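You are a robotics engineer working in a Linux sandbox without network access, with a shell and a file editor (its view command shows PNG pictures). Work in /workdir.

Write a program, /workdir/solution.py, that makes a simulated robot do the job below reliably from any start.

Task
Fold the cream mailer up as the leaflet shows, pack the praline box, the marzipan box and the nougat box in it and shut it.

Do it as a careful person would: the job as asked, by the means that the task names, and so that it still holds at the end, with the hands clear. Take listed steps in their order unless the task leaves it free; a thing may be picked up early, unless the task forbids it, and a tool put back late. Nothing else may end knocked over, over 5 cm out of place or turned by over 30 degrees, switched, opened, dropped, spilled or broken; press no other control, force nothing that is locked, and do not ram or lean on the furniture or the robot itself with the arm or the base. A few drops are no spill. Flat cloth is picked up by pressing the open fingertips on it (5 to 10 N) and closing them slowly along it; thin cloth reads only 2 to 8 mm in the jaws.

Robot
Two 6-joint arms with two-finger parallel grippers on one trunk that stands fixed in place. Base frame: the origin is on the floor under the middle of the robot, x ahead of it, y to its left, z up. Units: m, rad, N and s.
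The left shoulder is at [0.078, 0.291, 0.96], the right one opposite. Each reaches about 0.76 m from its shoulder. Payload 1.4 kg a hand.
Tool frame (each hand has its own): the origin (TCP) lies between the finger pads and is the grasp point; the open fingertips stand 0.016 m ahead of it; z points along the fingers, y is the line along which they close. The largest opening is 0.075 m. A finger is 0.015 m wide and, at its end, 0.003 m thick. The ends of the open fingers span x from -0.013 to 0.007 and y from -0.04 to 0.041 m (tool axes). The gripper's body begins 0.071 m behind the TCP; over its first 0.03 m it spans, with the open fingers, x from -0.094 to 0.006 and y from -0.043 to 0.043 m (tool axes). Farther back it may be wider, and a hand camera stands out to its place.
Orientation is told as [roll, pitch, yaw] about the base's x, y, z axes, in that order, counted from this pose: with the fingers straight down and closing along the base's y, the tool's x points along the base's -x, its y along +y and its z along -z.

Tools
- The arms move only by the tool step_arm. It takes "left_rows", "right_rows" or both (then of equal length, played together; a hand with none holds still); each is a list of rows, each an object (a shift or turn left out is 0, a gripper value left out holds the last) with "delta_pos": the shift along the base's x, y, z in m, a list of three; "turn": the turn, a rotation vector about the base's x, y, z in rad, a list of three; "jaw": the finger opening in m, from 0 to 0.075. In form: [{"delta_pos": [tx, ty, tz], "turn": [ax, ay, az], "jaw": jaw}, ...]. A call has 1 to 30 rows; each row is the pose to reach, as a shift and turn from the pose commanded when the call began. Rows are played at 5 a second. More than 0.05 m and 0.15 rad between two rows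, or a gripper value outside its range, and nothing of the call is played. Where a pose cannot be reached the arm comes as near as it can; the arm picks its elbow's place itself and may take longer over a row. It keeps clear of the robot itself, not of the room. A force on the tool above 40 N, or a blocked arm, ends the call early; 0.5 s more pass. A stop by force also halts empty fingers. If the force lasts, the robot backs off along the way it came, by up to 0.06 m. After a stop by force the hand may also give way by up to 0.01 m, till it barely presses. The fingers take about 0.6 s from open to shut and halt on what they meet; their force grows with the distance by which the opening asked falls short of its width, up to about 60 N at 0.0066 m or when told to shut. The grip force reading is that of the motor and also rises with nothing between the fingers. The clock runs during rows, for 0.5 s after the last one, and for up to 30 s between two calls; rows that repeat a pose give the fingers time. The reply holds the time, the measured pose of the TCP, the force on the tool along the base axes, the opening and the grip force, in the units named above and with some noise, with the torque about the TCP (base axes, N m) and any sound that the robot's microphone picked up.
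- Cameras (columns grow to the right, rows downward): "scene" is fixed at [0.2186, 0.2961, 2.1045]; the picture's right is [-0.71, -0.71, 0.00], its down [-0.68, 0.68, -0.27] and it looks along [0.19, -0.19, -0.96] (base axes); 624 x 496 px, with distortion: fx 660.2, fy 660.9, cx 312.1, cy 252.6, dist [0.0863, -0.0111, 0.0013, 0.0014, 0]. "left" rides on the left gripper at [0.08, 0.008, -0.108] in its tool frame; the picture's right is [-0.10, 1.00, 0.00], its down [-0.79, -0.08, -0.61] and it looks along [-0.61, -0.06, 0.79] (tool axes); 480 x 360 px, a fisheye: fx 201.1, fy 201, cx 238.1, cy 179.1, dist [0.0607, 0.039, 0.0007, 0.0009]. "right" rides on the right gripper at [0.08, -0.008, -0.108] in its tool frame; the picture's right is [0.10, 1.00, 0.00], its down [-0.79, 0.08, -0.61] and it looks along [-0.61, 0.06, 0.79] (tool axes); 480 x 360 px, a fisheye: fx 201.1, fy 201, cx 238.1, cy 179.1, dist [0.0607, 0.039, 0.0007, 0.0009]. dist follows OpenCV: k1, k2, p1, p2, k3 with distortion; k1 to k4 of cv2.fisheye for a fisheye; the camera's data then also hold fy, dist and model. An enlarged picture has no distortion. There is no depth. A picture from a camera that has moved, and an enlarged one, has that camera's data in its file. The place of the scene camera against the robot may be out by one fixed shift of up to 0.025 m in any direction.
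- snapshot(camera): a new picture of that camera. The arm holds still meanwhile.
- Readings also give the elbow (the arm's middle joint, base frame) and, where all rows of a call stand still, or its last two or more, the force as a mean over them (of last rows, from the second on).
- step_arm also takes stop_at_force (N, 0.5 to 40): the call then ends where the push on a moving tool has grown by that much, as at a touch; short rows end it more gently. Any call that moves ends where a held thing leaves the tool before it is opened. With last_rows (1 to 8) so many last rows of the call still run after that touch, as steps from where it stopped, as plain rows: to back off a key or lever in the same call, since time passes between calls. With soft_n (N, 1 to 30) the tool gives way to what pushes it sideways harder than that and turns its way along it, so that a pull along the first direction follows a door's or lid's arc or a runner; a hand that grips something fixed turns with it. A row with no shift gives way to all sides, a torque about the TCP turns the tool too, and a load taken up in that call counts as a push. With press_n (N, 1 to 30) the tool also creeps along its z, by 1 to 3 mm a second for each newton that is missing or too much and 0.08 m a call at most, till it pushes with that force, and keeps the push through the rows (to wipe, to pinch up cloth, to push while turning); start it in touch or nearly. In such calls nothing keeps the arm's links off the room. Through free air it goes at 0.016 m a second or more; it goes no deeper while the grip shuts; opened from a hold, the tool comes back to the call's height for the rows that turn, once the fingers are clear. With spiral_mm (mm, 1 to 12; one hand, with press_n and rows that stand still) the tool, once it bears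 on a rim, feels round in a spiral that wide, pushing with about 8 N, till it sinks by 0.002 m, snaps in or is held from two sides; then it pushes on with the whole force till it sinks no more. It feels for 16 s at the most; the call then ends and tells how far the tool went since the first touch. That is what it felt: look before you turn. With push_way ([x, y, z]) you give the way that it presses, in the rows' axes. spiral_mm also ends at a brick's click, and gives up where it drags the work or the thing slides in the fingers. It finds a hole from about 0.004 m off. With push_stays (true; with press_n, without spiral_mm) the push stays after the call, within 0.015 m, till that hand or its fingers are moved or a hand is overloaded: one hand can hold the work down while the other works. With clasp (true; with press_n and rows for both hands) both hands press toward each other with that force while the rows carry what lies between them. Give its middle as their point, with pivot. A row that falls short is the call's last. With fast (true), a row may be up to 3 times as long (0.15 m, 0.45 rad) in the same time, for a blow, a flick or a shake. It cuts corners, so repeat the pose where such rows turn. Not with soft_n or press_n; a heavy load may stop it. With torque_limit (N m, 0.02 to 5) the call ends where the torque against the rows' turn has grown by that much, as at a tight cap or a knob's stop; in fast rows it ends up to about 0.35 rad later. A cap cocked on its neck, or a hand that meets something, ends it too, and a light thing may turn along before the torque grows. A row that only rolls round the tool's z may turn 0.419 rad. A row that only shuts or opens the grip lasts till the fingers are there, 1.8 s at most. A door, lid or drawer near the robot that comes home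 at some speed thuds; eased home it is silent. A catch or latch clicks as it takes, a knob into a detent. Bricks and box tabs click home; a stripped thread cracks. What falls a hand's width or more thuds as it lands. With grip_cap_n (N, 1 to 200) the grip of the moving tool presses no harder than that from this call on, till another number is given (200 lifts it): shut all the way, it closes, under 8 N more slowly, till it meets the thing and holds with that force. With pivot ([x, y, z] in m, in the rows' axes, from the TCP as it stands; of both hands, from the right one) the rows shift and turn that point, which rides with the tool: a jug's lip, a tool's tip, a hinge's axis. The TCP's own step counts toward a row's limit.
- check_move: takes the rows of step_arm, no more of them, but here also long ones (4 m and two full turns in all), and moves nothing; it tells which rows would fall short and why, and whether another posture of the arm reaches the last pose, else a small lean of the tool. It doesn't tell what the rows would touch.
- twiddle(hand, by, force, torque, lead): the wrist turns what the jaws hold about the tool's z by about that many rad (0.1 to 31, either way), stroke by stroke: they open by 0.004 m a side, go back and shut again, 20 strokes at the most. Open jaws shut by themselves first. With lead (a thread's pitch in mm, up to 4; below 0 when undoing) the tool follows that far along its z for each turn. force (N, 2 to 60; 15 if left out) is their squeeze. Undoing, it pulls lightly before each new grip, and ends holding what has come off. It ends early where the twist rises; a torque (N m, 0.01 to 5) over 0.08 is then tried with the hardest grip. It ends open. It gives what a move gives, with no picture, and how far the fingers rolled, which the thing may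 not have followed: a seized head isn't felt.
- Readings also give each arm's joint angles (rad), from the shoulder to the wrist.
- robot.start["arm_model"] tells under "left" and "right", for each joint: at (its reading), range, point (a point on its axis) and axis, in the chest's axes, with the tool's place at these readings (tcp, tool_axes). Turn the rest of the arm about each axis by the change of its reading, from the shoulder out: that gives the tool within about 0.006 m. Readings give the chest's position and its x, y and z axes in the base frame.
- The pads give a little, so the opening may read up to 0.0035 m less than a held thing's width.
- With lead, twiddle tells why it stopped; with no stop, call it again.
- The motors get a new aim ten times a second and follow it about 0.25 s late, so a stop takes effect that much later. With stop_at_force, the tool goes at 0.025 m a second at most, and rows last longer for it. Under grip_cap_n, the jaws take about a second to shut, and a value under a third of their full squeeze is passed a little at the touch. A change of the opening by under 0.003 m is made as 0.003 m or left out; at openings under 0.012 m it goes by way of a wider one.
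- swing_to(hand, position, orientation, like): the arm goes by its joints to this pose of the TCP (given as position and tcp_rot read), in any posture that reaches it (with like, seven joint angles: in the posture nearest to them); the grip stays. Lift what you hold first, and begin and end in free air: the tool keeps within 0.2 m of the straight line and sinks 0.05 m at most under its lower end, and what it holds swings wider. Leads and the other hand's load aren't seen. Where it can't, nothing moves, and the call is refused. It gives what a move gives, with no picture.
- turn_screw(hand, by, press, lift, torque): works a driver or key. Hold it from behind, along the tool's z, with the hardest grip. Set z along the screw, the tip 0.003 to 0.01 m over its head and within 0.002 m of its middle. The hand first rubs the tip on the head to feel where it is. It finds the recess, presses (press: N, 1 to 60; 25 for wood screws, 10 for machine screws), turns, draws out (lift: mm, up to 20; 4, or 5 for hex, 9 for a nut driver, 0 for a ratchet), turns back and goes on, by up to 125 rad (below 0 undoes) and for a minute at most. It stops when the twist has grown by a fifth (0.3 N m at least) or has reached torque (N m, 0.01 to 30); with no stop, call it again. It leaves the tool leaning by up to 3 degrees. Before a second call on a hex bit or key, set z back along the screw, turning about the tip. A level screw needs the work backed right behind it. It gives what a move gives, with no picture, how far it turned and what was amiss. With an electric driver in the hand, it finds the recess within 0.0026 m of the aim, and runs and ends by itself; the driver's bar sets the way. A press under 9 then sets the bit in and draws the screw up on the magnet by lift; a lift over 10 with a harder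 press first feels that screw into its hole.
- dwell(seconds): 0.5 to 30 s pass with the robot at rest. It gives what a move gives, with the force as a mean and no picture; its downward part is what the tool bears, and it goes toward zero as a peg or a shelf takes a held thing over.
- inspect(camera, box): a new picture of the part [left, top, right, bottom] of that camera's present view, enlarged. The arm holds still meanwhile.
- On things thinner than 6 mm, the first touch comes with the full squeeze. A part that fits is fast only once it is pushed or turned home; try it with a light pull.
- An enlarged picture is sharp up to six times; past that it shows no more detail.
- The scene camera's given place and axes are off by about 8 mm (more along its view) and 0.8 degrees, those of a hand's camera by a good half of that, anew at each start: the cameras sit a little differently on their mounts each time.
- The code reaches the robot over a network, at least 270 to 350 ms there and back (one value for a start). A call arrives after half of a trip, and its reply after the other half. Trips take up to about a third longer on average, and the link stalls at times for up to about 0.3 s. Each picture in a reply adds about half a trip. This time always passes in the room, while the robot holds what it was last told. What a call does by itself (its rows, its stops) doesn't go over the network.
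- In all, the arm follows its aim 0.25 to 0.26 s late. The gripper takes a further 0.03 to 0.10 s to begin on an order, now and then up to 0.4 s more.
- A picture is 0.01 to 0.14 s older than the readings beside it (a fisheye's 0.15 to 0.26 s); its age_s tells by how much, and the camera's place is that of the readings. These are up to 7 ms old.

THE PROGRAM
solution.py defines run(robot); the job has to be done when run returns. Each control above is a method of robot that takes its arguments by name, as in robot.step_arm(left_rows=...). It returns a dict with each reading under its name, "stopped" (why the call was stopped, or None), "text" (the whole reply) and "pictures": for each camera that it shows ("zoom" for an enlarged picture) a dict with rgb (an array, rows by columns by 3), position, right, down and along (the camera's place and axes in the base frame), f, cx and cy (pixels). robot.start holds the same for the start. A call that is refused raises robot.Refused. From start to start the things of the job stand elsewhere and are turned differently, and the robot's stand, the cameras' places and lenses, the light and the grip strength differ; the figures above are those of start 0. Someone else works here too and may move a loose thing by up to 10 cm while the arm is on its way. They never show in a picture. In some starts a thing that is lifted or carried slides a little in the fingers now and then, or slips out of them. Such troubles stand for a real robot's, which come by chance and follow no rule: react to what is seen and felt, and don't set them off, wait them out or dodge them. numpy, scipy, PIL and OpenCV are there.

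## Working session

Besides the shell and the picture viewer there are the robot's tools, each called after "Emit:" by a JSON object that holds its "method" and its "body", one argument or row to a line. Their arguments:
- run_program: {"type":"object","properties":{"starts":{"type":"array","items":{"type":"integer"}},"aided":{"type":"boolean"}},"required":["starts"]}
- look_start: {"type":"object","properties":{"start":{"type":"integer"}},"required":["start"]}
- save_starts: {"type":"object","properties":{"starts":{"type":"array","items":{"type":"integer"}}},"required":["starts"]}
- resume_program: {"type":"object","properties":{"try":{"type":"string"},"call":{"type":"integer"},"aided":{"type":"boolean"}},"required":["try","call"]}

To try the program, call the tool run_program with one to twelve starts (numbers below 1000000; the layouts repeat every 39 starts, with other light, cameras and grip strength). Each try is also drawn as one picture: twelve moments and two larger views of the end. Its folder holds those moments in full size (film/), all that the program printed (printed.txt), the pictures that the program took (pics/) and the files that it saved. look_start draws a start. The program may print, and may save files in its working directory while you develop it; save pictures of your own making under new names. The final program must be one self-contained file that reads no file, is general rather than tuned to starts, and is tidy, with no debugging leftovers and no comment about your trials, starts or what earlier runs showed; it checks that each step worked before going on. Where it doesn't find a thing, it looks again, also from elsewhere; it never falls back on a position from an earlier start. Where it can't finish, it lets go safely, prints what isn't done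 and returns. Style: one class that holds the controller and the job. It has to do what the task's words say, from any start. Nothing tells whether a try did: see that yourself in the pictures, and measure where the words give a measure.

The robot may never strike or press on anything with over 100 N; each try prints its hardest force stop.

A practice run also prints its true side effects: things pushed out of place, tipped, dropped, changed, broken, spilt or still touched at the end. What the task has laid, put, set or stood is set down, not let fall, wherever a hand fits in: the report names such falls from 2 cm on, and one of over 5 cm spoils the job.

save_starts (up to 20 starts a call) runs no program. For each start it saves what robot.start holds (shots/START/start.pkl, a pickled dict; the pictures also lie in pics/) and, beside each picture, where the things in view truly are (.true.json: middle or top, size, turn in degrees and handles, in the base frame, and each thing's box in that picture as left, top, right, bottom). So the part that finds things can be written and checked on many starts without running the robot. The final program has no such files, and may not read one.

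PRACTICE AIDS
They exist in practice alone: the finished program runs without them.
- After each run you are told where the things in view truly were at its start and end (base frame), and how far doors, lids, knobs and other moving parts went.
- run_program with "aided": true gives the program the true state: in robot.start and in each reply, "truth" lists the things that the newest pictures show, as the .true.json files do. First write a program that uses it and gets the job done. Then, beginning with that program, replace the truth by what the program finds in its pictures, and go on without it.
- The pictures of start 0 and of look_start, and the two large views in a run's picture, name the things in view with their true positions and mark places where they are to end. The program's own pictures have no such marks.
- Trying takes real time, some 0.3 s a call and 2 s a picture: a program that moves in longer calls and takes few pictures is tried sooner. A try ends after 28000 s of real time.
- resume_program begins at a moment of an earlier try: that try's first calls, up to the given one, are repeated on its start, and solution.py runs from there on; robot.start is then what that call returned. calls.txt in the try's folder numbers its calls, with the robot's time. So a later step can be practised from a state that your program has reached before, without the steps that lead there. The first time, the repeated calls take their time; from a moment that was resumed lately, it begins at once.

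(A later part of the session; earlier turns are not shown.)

```bash
cd /workdir; sed -n 1,520p dev/job.py
```

```text
"""Fold the mailer as its leaflet shows, pack the three treat boxes and shut it."""
import re
from collections import Counter
from functools import cache
from itertools import product, takewhile

import cv2
import numpy as np
from scipy.spatial import cKDTree
from scipy.spatial.transform import Rotation, Slerp

HANDS = ("left", "right")
TABLE = 0.72
UP = np.array([0.0, 0.0, 1.0])
TIP = np.array([0.0, 0.0, 0.016])
DOWNWARD = np.diag([-1.0, 1.0, -1.0])
JOINTS = [0, 1, 3, 4, 5, 6]
STIFFNESS = np.array([80.0, 80.0, 80.0, 12.0, 10.0, 10.0])
FRICTION_LAG = np.array([4.0, 13.0, 8.0, 10.0, 9.0, 7.0]) * 1e-3
UNSEEN_GIVE = np.array([0.0, 0.0, 0.0, 0.01, 0.01, 0.01])
STRAIGHT_ELBOW = 0.25
HALF_CARD = 0.0015
OTHER = {"left": "right", "right": "left"}
SIGN = {"left": -1, "right": 1}
SIDE = (" outer", " top", " inner")
EARS = (" front ear", " back ear")
OPEN = 0.03
FLOOR_SPOTS = sorted(product((0, -30, 30, -60, 60), (0, -22, 22, -34, -42)), key=lambda spot: np.hypot(*spot))
HOLD_WAYS = sorted(product((0, -30, 30, -60, 60, -90, 90, -120, 120), (0, 12, -12, 23, -23, 33, -33), (0, -10, -20, -30, 10)),
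                   key=lambda way: np.hypot(*way[1:]))
# Rolling a side up: its three creases' angles, the finger's distance down the inner wall, the hand's lean.
SIDE_ROLL = ((14, 3, 3, 47, 55), (40, 8, 8, 46, 50), (65, 8, 8, 44, 44), (90, 12, 8, 42, 35), (90, 44, 13, 42, 24),
             (90, 74, 14, 42, 12), (90, 86, 30, 42, 6), (90, 90, 50, 43, 2), (90, 88, 72, 45, 0))
RESTING = (-1.25, 1.8)
ELASTIC = 11.0
KEPT = 0.6
SLIP = 0.45
YIELD = 18.0
EAR_PEAK = 156.0
WING_UP = 92.0
TIPPED = 12.0
PAST_UPRIGHT = 98.0
FARTHEST_PUSH = 0.068
# Leading the back wall over: its angle, and those of the lid, the wing and the ears that the table bends.
BACK_COURSE = ((35, 0, 25, 0), (70, 0, 5, 0), (100, 0, 0, 0), (134, -34, -8, 0), (162, -62, -15, -75))
# The lid's flaps: the least angle at which each goes into the box, and how far it is swung over.
FLAPS = {"tuck": (68, 164), "left wing": (83, 165), "right wing": (83, 165)}
PUSH_SPOTS = {"front ear": (126, -87), "back ear": (126, 87), "back": (75, 90), "wing": (123, 170), "tuck": (-25, 265)}
MOST_TRIES = 6
ROOMY = 12.0
HOOK = 28.0
TREATS = {"praline box": (0.020, 0.037, 0.0095), "marzipan box": (0.020, 0.038, 0.0085), "nougat box": (0.019, 0.036, 0.0085)}
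SLOT = {"praline box": -46, "marzipan box": 46, "nougat box": 0}
GENTLE = 10.0
BOARD = 0.01
# Ways to look at something: distance, lean back, lean outward, turn about the fingers.
PARKS = [(0.26, 12, 38), (0.28, 0, 32), (0.28, 26, 44)]
SURVEY_WAYS = [(0.24, 0, 10, 0), (0.17, 8, 8, 0), (0.13, 15, 20, 70), (0.13, 25, -10, -35), (0.14, 15, 45, 0)]
LOOKOUTS = [(0.25, 0.52, 0), (0.32, 0.2, 0), (0.4, 0.1, 14)]
VIAS = [(0, 0.1, 0.24), (-0.06, 0.2, 0.2), (-0.08, 0.1, 0.3)]
SEARCH_SPOTS = [(0.47, -0.22), (0.36, -0.24), (0.58, -0.2), (0.45, -0.05), (0.47, -0.36), (0.42, 0.12)]

g=lambda v:','.join(f'{x:.0f}' for x in v)


def turn(vector):
    return cv2.Rodrigues(np.asarray(vector, float))[0]


def linked(axes, points, angles, parents):
    """Rotations and shifts of links that each turn about a line on their parent; the first has none."""
    skew = axes[:, [[0, 2, 1], [2, 0, 0], [1, 0, 0]]] * [[0, -1, 1], [1, 0, -1], [-1, 1, 0]]
    change = np.sin(angles)[:, None, None] * skew + (1 - np.cos(angles))[:, None, None] * (skew @ skew)
    poses = np.zeros((len(axes), 4, 4))
    poses[:, :3] = np.concatenate([change, -change @ points[..., None]], 2)
    poses += np.eye(4)
    for k in range(1, len(poses)):
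        poses[k] = poses[parents[k]] @ poses[k]
    return poses[:, :3, :3], poses[:, :3, 3]


def turn_of(matrix):
    return Rotation.from_matrix(matrix).as_rotvec()


def unit(vector):
    return vector / np.linalg.norm(vector, axis=-1, keepdims=True)


def wrapped(angle):
    return (angle + np.pi) % (2 * np.pi) - np.pi


def sind(angle):
    return np.sin(np.radians(angle))


def cosd(angle):
    return np.cos(np.radians(angle))


def make_panels():
    """The blank in mm, u to the right and v toward the lid: parent, hinge point, hinge axis, outline."""
    def whole(half):
        return half + [(-u, v) for u, v in half[::-1]]

    notch = [(11 * cosd(a), -117.8 + 11 * sind(a)) for a in (0, 30, 60)]
    tuck = [(73.5, 221.2), (73.5, 258.4), (71.8, 266.6), (67, 273.9), (59.6, 278.8), (51.3, 280.4)]
    ear = [(85, 57.8), (133.1, 57.8), (137.2, 62), (137.2, 100), (111.7, 114.3), (85, 115.6)]
    outer = [(88.3, 54.3), (95, 56), (153, 56), (153, -56), (95, -56), (88.3, -54.3)]
    top = [(151.3, 52), (158.1, 52), (158.1, -52), (151.3, -52)]
    inner = [(158.1, 51.6), (221.7, 48.6), (221.7, -48.6), (158.1, -51.6)]
    wing = [(77, 120.6), (85.7, 121.8), (95, 125.2), (105.2, 131.6), (115.6, 141.5), (125, 153),
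            (132.9, 165.3), (132.9, 197.3), (77, 217.3)]
    panels = {
        "floor": (None, (0, 0), (1, 0), whole([(88.3, -54), (88.3, 54)])),
        "front": ("floor", (0, -54), (-1, 0), whole([(86.7, -54), (86.7, -117.8)] + notch)),
        "back": ("floor", (0, 54), (1, 0), whole([(86.7, 54), (86.7, 118)])),
        "lid": ("back", (0, 117.4), (1, 0), whole([(78.7, 117.4), (78.7, 222.8)])),
        "tuck": ("lid", (0, 221.2), (1, 0), whole(tuck)),
    }
    for s, side in ((1, "right"), (-1, "left")):
        for name, parent, hinge, outline, flip in (
                ("front ear", "front", 85, ear, -1), ("back ear", "back", 85, ear, 1),
                ("outer", "floor", 88.3, outer, 1), ("top", side + " outer", 151.3, top, 1),
                ("inner", side + " top", 158.1, inner, 1), ("wing", "lid", 77, wing, 1)):
            panels[side + " " + name] = (parent, (s * hinge, 0), (0, -s), [(s * u, flip * v) for u, v in outline])
    return panels


def outer_edge(name):
    """The way out from a panel's crease, how far its outer edge lies that way, and the crease's point behind its middle."""
    _, hinge, axis, outline = PANELS[name]
    out = np.array([-axis[1], axis[0], 0.0])
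    far = (np.array(outline) - hinge) @ out[:2]
    return out, far.max(), np.r_[np.array(outline)[far == far.max()].mean(0), 0] - far.max() * out


def raster(outlines, holes=()):
    mask = np.zeros((960, 1040), np.uint8)
    for value, shapes in ((1, outlines), (0, holes)):
        for shape in shapes:
            cv2.fillPoly(mask, [np.int32((np.array(shape) + [260, 160]) * 32)], value, shift=4)
    return mask


def look_up(table, uv, *index):
    row = np.minimum(np.maximum(uv[..., 1] * 2000 + 320.5, 0), 959).astype(int)
    col = np.minimum(np.maximum(uv[..., 0] * 2000 + 520.5, 0), 1039).astype(int)
    return table[index + (row, col)]


def covered(mask, uv, *index):
    return look_up(mask, uv, *index) > 0


def make_hand():
    """Points on the shut hand in its own axes, and the side to which each moves as the fingers open."""
    points = []
    for z in (16, 11, 5, -1, -8, -15, -23, -32, -42, -53):
        back = np.interp(z, (-54, -49, -40, -21, 16), (-96, -75, -57, -39, -7))
        thick = np.interp(z, (-64, -40, -11, 16), (24, 18.6, 6.6, 2))
        points += [(x, s * y, z, s) for x in np.linspace(back, 6.5, 3 + int(-back / 11)) for s in (1, -1) for y in (0, thick)]
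    points += [(x, y, z, 0) for x in np.linspace(-96, 6, 8) for y in np.linspace(-46, 46, 7) for z in (-60, -72, -85)
               if z != -72 or abs(y) == 46 or x in (-96, 6)]
    points += [(-44 + 29 * cosd(a), 29 * sind(a), z, 0) for a in range(0, 360, 45) for z in range(-100, -170, -16)]
    points += [(x, 0, -125, 0) for x in range(-10, 70, 12)]
    points += [(85 + x, y, -115 + z, 0) for x, y, z in product((-18, 0, 18), (-22, 0, 22), (-18, 0, 18))]
    points = np.array(points)
    return points[:, :3] / 1000, np.outer(points[:, 3], (0, 0.5, 0))


def make_edges():
    """Points along the cut edges and the creases: panel, whether on a crease, place, direction along and out of the panel."""
    found = []
    for k, outline in [(k, PANELS[name][3]) for k, name in enumerate(NAMES)] + [(0, slot) for slot in SLOTS]:
        corners = np.array(outline, float) / 1000
        for a, b in zip(corners, np.roll(corners, -1, 0)):
            along, count = unit(b - a), round(np.linalg.norm(b - a) / 0.0035)
            for i in range(count):
                point = a + (b - a) * (i + 0.5) / count
                for out in (along[::-1] * (1, -1), along[::-1] * (-1, 1)):
                    crease = k > 0 and abs((point - HINGES[k, :2]) @ out) < 1e-6 and out @ outer_edge(NAMES[k])[0][:2] < -0.99
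                    if crease or covered(BLANK, point - 0.0012 * out) and not covered(BLANK, point + 0.0009 * out):
                        found.append((k, crease, *point, 0, *along, 0, *out, 0))
    found = np.array(found)
    return found[:, 0].astype(int), found[:, 1] > 0, found[:, 2:5], found[:, 5:8], found[:, 8:]


PANELS = make_panels()
NAMES = list(PANELS)
SLOTS = [[(a * u, b * v) for u, v in ((80.6, 17), (85.6, 17), (85.6, 40.2), (80.6, 40.2))]
         for a in (1, -1) for b in (1, -1)]
HINGES = np.array([np.r_[PANELS[name][1], 0] / 1000 for name in NAMES])
AXES = np.array([np.r_[PANELS[name][2], 0.0] for name in NAMES])
SPRING = np.array([2.4e-3 * np.ptp(np.array(PANELS[name][3]) @ PANELS[name][2]) for name in NAMES])
MASKS = np.array([raster([PANELS[name][3]]) for name in NAMES])
BLANK = raster([PANELS[name][3] for name in NAMES], SLOTS)
GAPS = np.array([np.uint8(np.minimum(cv2.distanceTransform(1 - mask, cv2.DIST_L2, 5), 255)) for mask in MASKS])
HAND, HAND_SIDE = make_hand()
BALL = unit(np.array([p for p in np.ndindex(3, 3, 3) if p.count(1) in (0, 2)]) - 1.0)
FROM_TIP = np.r_[(TIP[2] - HAND[:, 2]) * 1000, np.full(8 * len(BALL), 1e3), np.full(2 * len(BALL), -1)]
PLATFORM = (np.array([-0.1, 0.0, 0.5]), 0.0, np.array([0.262, 0.6, 0.367]))
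EDGE_PANEL, EDGE_CREASE, EDGE_POINT, EDGE_ALONG, EDGE_OUT = make_edges()
PARENTS = np.array([0] + [NAMES.index(PANELS[name][0]) for name in NAMES[1:]])

# What is estimated: each arm's errors (joint offsets, shift and tilt of its base, twist of its camera,
# and the small turn and shift that differ from pose to pose), the mailer's place and each crease's angle.
ARM = {"left": slice(0, 21), "right": slice(21, 42)}
ARM_SPREAD = np.array([0.012, 0.02, 0.02, 0.05, 0.02, 0.06] + [0.007] * 3 + [0.012] * 3 + [0.004] * 3
                      + [0.003] * 3 + [0.001] * 3)
PLACE = slice(42, 45)
FOLD = slice(45, 45 + len(NAMES))
CARRIES = np.eye(len(NAMES), dtype=bool)
for child in range(len(NAMES) - 1, 0, -1):
    CARRIES[PARENTS[child]] |= CARRIES[child]


def project(view, points):
    local = (points - view["place"]) @ view["axes"]
    x, y, z = np.moveaxis(local, -1, 0)
    k = view.get("dist")
    if view.get("model") == "fisheye":
        r = np.hypot(x, y) + 1e-12
        t = np.arctan2(r, z)
        gain = t * (1 + k[0] * t ** 2 + k[1] * t ** 4 + k[2] * t ** 6 + k[3] * t ** 8) / r
        x, y = x * gain, y * gain
    else:
        x, y = x / np.maximum(z, 1e-3), y / np.maximum(z, 1e-3)
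        if k is not None:
            r2 = np.minimum(x * x + y * y, 2.0)
            gain = 1 + k[0] * r2 + k[1] * r2 ** 2 + k[4] * r2 ** 3
            x, y = (x * gain + 2 * k[2] * x * y + k[3] * (r2 + 2 * x * x),
                    y * gain + k[2] * (r2 + 2 * y * y) + 2 * k[3] * x * y)
    return np.stack([view["f"] * x + view["cx"], view.get("fy", view["f"]) * y + view["cy"]], -1)


def sample(image, pixels):
    grid = np.ascontiguousarray(pixels, np.float32).reshape(len(pixels), -1, 2)
    values = cv2.remap(image, grid, None, cv2.INTER_LINEAR, borderMode=cv2.BORDER_REPLICATE)
    return values.reshape(pixels.shape[:-1] + image.shape[2:])


class Setback(Exception):
    """A step cannot go on as planned."""


class MailerJob:
    def __init__(self, robot):
        self.robot = robot
        self.reading = robot.start
        self.state = np.zeros(FOLD.stop)
        self.cov = np.diag(np.r_[ARM_SPREAD, ARM_SPREAD, 1.0, 1.0, 1.0, np.full(len(NAMES), 1e-4)] ** 2)
        self.chain, self.mount, self.lens = {}, {}, {}
        self.sent, self.last, self.jaw, self.trim = {}, {}, {}, {}
        self.blocks = {"platform": PLATFORM}
        self.rests = dict.fromkeys(NAMES, 0.0)
        self.held, self.carried = {}, None
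        self.table_edge = 0.31
        self.wood = {}
        self.latched, self.packed, self.clicks = set(), set(), 0
        self.tries, self.stood, self.daring = Counter(), 0.0, 0.0
        self.seen = np.zeros(len(NAMES))
        self.lag = {hand: np.array([FRICTION_LAG, FRICTION_LAG]) for hand in HANDS}
        for hand in HANDS:
            self.learn_arm(hand)
            self.resync(hand)

    # ---- the arms ----

    def learn_arm(self, hand):
        start = self.robot.start
        model, picture = start["arm_model"][hand], start["pictures"][hand]
        chest = np.array(start["chest position"])
        self.chain[hand] = dict(
            at=np.array(model["at"])[JOINTS], limits=np.array(model["range"])[JOINTS],
            points=np.array(model["point"])[JOINTS] + chest, axes=unit(np.array(model["axis"])[JOINTS]),
            tcp=np.array(model["tcp"]) + chest, tool=turn(turn_of(np.array(model["tool_axes"]).T)),
            rest=np.array([0.6 if hand == "left" else -0.6, 0.5, 1.2, 0.8, 1.57, 0.0]))
        self.chain[hand]["limits"][2, 0] = STRAIGHT_ELBOW
        place, axes = self.read_pose(hand)
        camera = np.c_[picture["right"], picture["down"], picture["along"]]
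        self.mount[hand] = self.lens[hand] = (axes.T @ (picture["position"] - place), turn(turn_of(axes.T @ camera)))

    def read_pose(self, hand):
        axes = Rotation.from_euler("xyz", self.reading[hand + "_tcp_rot"]).as_matrix() @ DOWNWARD
        return np.array(self.reading[hand + "_position"]), axes

    def read_joints(self, hand):
        guess = np.array(self.reading[hand + "_joint angles"])[JOINTS]
        return self.inverse(hand, *self.read_pose(hand), guess)[0]

    def forward(self, hand, q):
        chain = self.chain[hand]
        rots, shifts = linked(chain["axes"], chain["points"], q - chain["at"], range(-1, 5))
        points, axes = ((rots @ chain[key][..., None])[..., 0] for key in ("points", "axes"))
        return rots[-1] @ chain["tcp"] + shifts[-1], rots[-1] @ chain["tool"], points + shifts, axes

    def inverse(self, hand, place, axes, q):
        limits = self.chain[hand]["limits"]
        for _ in range(40):
            here, rot, points, hinges = self.forward(hand, q)
            error = np.concatenate([place - here, 0.2 * cv2.Rodrigues(axes @ rot.T)[0].ravel()])
            if np.abs(error).max() < 1e-5:
                break
            jac = np.concatenate([np.cross(hinges, here - points), 0.2 * hinges], 1).T
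            step = jac.T @ np.linalg.solve(jac @ jac.T + 1e-5 * np.eye(6), error)
            q = np.clip(q + step * min(1, 0.4 / np.abs(step).max()), limits[:, 0] - 0.1, limits[:, 1] + 0.1)
        return q, np.linalg.norm(error)

    def sag(self, hand, q):
        """How far the wrist hangs under the hand's weight without its motors telling."""
        place, axes, points, hinges = self.forward(hand, q)
        return UNSEEN_GIVE * (np.cross(hinges, place + axes @ (-0.03, 0, -0.12) - points) @ (-11 * UP))

    def true_pose(self, hand, q, state=None):
        errors = (self.state if state is None else state)[ARM[hand]]
        place, axes = self.forward(hand, q + errors[:6] + self.sag(hand, q))[:2]
        base, tilt = self.chain[hand]["points"][0], turn(errors[9:12])
        tip = base + tilt @ (place + axes @ TIP - base) + errors[6:9] + errors[18:]
        axes = turn(errors[15:18]) @ tilt @ axes
        return tip - axes @ TIP, axes

    def joints_for(self, hand, place, axes, guess):
        """The readings at which the tool truly has this pose, and whether the arm gets there."""
        errors, limits = self.state[ARM[hand]], self.chain[hand]["limits"]
        base, tilt = self.chain[hand]["points"][0], turn(errors[9:12])
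        tip = base + tilt.T @ (place + axes @ TIP - errors[6:9] - errors[18:] - base)
        axes = tilt.T @ turn(-errors[15:18]) @ axes
        q, miss = self.inverse(hand, tip - axes @ TIP, axes, guess + errors[:6])
        q = q - errors[:6] - self.sag(hand, q)
        return q, miss < 1e-3 and (q > limits[:, 0] + 0.02).all() and (q < limits[:, 1] - 0.02).all()

    def pose(self, hand):
        return self.true_pose(hand, self.read_joints(hand))

    def resync(self, hand):
        self.sent[hand] = self.read_pose(hand)
        self.last[hand] = dict(q=self.read_joints(hand), jaw=self.reading[hand + "_width"], at=TIP, load=np.zeros(6),
                               way=np.zeros(6))
        self.jaw[hand], self.trim[hand] = self.last[hand]["jaw"], np.zeros(6)

    def plan(self, hand, aims, pace):
        """Rows of joint readings that lead through the aims: straight lines, or by the joints for a swing."""
        rows = [self.last[hand]]
        for aim in aims:
            old = rows[-1]
            place, axes = self.true_pose(hand, old["q"])
            at, load, jaw = aim.get("at", TIP), aim.get("load", np.zeros(6)), aim.get("jaw", old["jaw"])
            start = place + axes @ at
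            end, twist = aim.get("point", start), turn_of(aim.get("axes", axes) @ axes.T)
            step = aim.get("pace", pace) / 1000
            count = max(np.linalg.norm(end - start) / step, np.linalg.norm(twist) / min(0.11, 0.03 + 4 * step),
                        np.linalg.norm((load - old["load"])[:3]) / 3, aim.get("rows", 1))
            if aim.get("swing"):
                goal = self.reach(hand, end - aim["axes"] @ at, aim["axes"], self.chain[hand]["rest"])
                count = max(count, np.abs(goal - old["q"]) @ (14, 14, 10, 5, 5, 3) / 1.5, np.abs(goal - old["q"]).max() * 10)
            count = int(np.ceil(count - 1e-6))
            parts = np.arange(1, count + 1) / count
            if aim is aims[-1] and np.linalg.norm(end - start) / count > 0.007:
                parts = np.r_[parts[:-1], 1 - 0.4 / count, 1 - 0.12 / count, 1]
            for part in parts:
                if aim.get("swing"):
                    q = old["q"] + part * (goal - old["q"])
                else:
                    rot = turn(twist * part) @ axes
                    q = self.reach(hand, start + (end - start) * part - rot @ at, rot, rows[-1]["q"])
                rows.append(dict(q=q, at=at, load=old["load"] + (load - old["load"]) * part, folds=aim.get("folds", {}),
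                                 most=aim.get("most", 1),
                                 jaw=old["jaw"] + (jaw - old["jaw"]) * part if aim.get("ease") else jaw,
                                 way=np.clip(rows[-1]["way"] + (q - rows[-1]["q"]) / 0.0015, -1, 1)))
        return rows

    def reach(self, hand, place, axes, guess):
        q, possible = self.joints_for(hand, place, axes, guess)
        if not possible:
            raise Setback(f"the {hand} hand cannot reach {np.round(place, 3)} {np.round(q, 2)}")
        return q

    def leverage(self, hand, row):
        """How the row's tool point shifts and turns with each joint."""
        place, axes, points, hinges = self.forward(hand, row["q"])
        return np.c_[np.cross(hinges, place + axes @ row["at"] - points), hinges]

    def command(self, hand, row):
        """The pose to ask for so that the soft joints come to the row's readings and push with its load."""
        lag = row["way"] * np.where(row["way"] > 0, *self.lag[hand])
        give = self.leverage(hand, row) @ row["load"] / STIFFNESS
        excess = max(1, np.abs(give).max() / 0.15, np.linalg.norm(give @ self.leverage(hand, row)[:, :3]) / row.get("most", 1))
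        q = row["q"] + give / excess + lag + self.trim[hand]
        limits = self.chain[hand]["limits"]
        return self.forward(hand, np.clip(q, limits[:, 0] + 0.01, limits[:, 1] - 0.01))[:2]

    def force(self, hand):
        """The force that the tool exerts, from how far the joints stay behind their command."""
        row, q = self.last[hand], self.read_joints(hand)
        behind = self.inverse(hand, *self.sent[hand], q)[0] - q - row["way"] * np.where(row["way"] > 0, *self.lag[hand])
        weight = 1 / FRICTION_LAG
        return np.linalg.lstsq(self.leverage(hand, dict(row, q=q))[:, :3] * (weight / STIFFNESS)[:, None], behind * weight)[0]

    def move(self, ways, pace=30, trimmed=False, cap=200):
        """Play each hand's aims; pace is the longest step of a row in mm, cap the hardest grip in N."""
        plans = {hand: self.plan(hand, aims, pace) for hand, aims in ways.items()}
        length = max(map(len, plans.values()))
        for hand, rows in plans.items():
            rows += rows[-1:] * (length + 1 - len(rows))
            self.trim[hand] = self.trim[hand] * trimmed
        orders = [{hand: (*self.command(hand, rows[i]), rows[i]) for hand, rows in plans.items()} for i in range(1, length + 1)]
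        while orders:
            orders = self.play(orders, cap)

    def travel(self, ways):
        """Move through free air, and learn from where the joints come to rest how much they stick."""
        before = {hand: self.last[hand]["q"] for hand in ways}
        self.move(ways)
        for hand in ways:
            row = self.last[hand]
            short = (row["q"] - self.read_joints(hand)) * row["way"]
            for j in np.flatnonzero(((row["q"] - before[hand]) * row["way"] > 0.04) & (np.abs(row["way"]) == 1)):
                shares = (0.4, 0.2) if row["way"][j] > 0 else (0.2, 0.4)
                self.lag[hand][:, j] = np.clip(self.lag[hand][:, j] + np.multiply(shares, np.clip(short[j], -0.01, 0.01)), 0, 0.03)

    def correct(self, hand, firm=None):
        """Trim the commands by what the joints fall short, except along a firm contact. Gives the miss in mm."""
        row = self.last[hand]
        short, lever = row["q"] - self.read_joints(hand), self.leverage(hand, row)[:, :3]
        if firm is not None:
            torque = lever @ firm
            short -= torque / STIFFNESS * (torque @ short) / (torque @ (torque / STIFFNESS))
        self.trim[hand] = np.clip(self.trim[hand] + short, -3 / STIFFNESS - 0.01, 3 / STIFFNESS + 0.01)
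        return np.linalg.norm(short @ lever) * 1000

    def steer(self, hand, aims, chunk=3, pace=8, within=2.0, tries=3, trimmed=False, cap=200):
        """Lead one hand through the aims in short stretches, correcting it by its readings."""
        for first in range(0, len(aims), chunk):
            stretch = aims[first:first + chunk]
            partner = {OTHER[hand]: [aim["partner"] for aim in stretch]} if "partner" in stretch[0] else {}
            self.move({hand: stretch} | partner, pace, trimmed or first > 0, cap)
            miss = self.correct(hand, stretch[-1].get("firm"))
        for _ in range(tries):
            if miss < within:
                break
            self.move({hand: [dict(aims[-1], swing=False, rows=1)]}, pace, True, cap)
            miss = self.correct(hand, aims[-1].get("firm"))

    def cut_up(self, orders):
        """Steps through the ordered poses that are short enough for a row, each with the number of orders done by then."""
        poses = self.sent
        for done, order in enumerate(orders):
            gaps = {hand: (place - poses[hand][0], turn_of(axes @ poses[hand][1].T)) for hand, (place, axes, _) in order.items()}
            parts = 1 + int(max(max(np.linalg.norm(shift) / 0.046, np.linalg.norm(twist) / 0.14) for shift, twist in gaps.values()))
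            for part in np.arange(1, parts + 1) / parts:
                yield done + int(part), {hand: (poses[hand][0] + part * shift, turn(part * twist) @ poses[hand][1], order[hand][2])
                                         for hand, (shift, twist) in gaps.items()}
            poses = order

    def play(self, orders, cap):
        """Make one call of the orders, and give those that are left. Card that slides out of idle fingers is no reason to stop."""
        steps, calls = list(self.cut_up(orders[:30]))[:30], {}
        for hand in orders[0]:
            (origin, basis), calls[hand + "_rows"] = self.sent[hand], []
            for place, axes, row in (step[hand] for _, step in steps):
                order = dict(delta_pos=(place - origin).tolist(), turn=turn_of(axes @ basis.T).tolist())
                if abs(row["jaw"] - self.jaw[hand]) >= 0.003:
                    order["jaw"] = self.jaw[hand] = float(row["jaw"])
                calls[hand + "_rows"].append(order)
                self.sent[hand], self.last[hand] = (place, axes), dict(row, folds={})
                self.set_folds(row.get("folds", {}))
        self.reading = self.robot.step_arm(**calls, grip_cap_n=GENTLE if self.carried else cap)
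        self.clicks += self.reading["text"].count("click")
        slid = re.search(r"row (\d+) \((\w+) hand\): the held thing left", self.reading["stopped"] or "")
        if slid and slid[2] not in self.held and not self.carried:
            idle = {hand: (*self.sent[hand], self.last[hand]) for hand in HANDS}
            self.sent, self.jaw[slid[2]] = {hand: self.read_pose(hand) for hand in HANDS}, -1.0
            return [idle | order for order in orders[max(1, steps[min(int(slid[1]), len(steps)) - 1][0]):]]
        halted = [hand for hand in HANDS if self.reading["stopped"] or f"{hand} hand out of reach" in self.reading["text"]]
        for hand in halted:
            self.resync(hand)
        if halted:
            raise Setback(self.reading["stopped"] or f"the {halted[0]} hand fell short")
        return orders[steps[-1][0]:]

    # ---- the mailer's own frame: mm, u to its right, v toward its lid, heights above the table ----

    def fold(self, name):
        return float(np.degrees(self.state[FOLD][NAMES.index(name)]))

    def set_folds(self, folds):
        for name, angle in folds.items():
            self.state[FOLD][NAMES.index(name)] = np.radians(angle)

    def basis(self):
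        return turn(UP * self.state[PLACE][2])

    def world(self, point):
        return np.r_[self.state[PLACE][:2], TABLE] + self.basis() @ point / 1000

    def local(self, point):
        return (point - np.r_[self.state[PLACE][:2], TABLE]) @ self.basis() * 1000

    @staticmethod
    def attitude(heading=0.0, lean_u=0.0, lean_v=0.0):
        """Fingers down with the camera in front, turned by the heading, then the wrist leant toward u and v."""
        down = np.array([[0.0, -1.0, 0.0], [-1.0, 0.0, 0.0], [0.0, 0.0, -1.0]])
        return turn(np.radians([-lean_v, lean_u, 0])) @ turn(UP * np.radians(heading)) @ down

    def aim(self, point, axes=None, jaw=None, force=(0, 0, 0), torque=(0, 0, 0), at=(0, 0, 16), **more):
        """A waypoint: the tool's point `at` is to be at this point and exert this force and torque."""
        basis = self.basis()
        more.update(point=self.world(point), at=np.array(at) / 1000, load=np.r_[basis @ force, basis @ torque])
        if axes is not None:
            more["axes"] = basis @ axes
        if "firm" in more:
            more["firm"] = basis @ more["firm"]
        if jaw is not None:
            more["jaw"] = jaw / 1000
        return more

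    # ---- seeing ----
```

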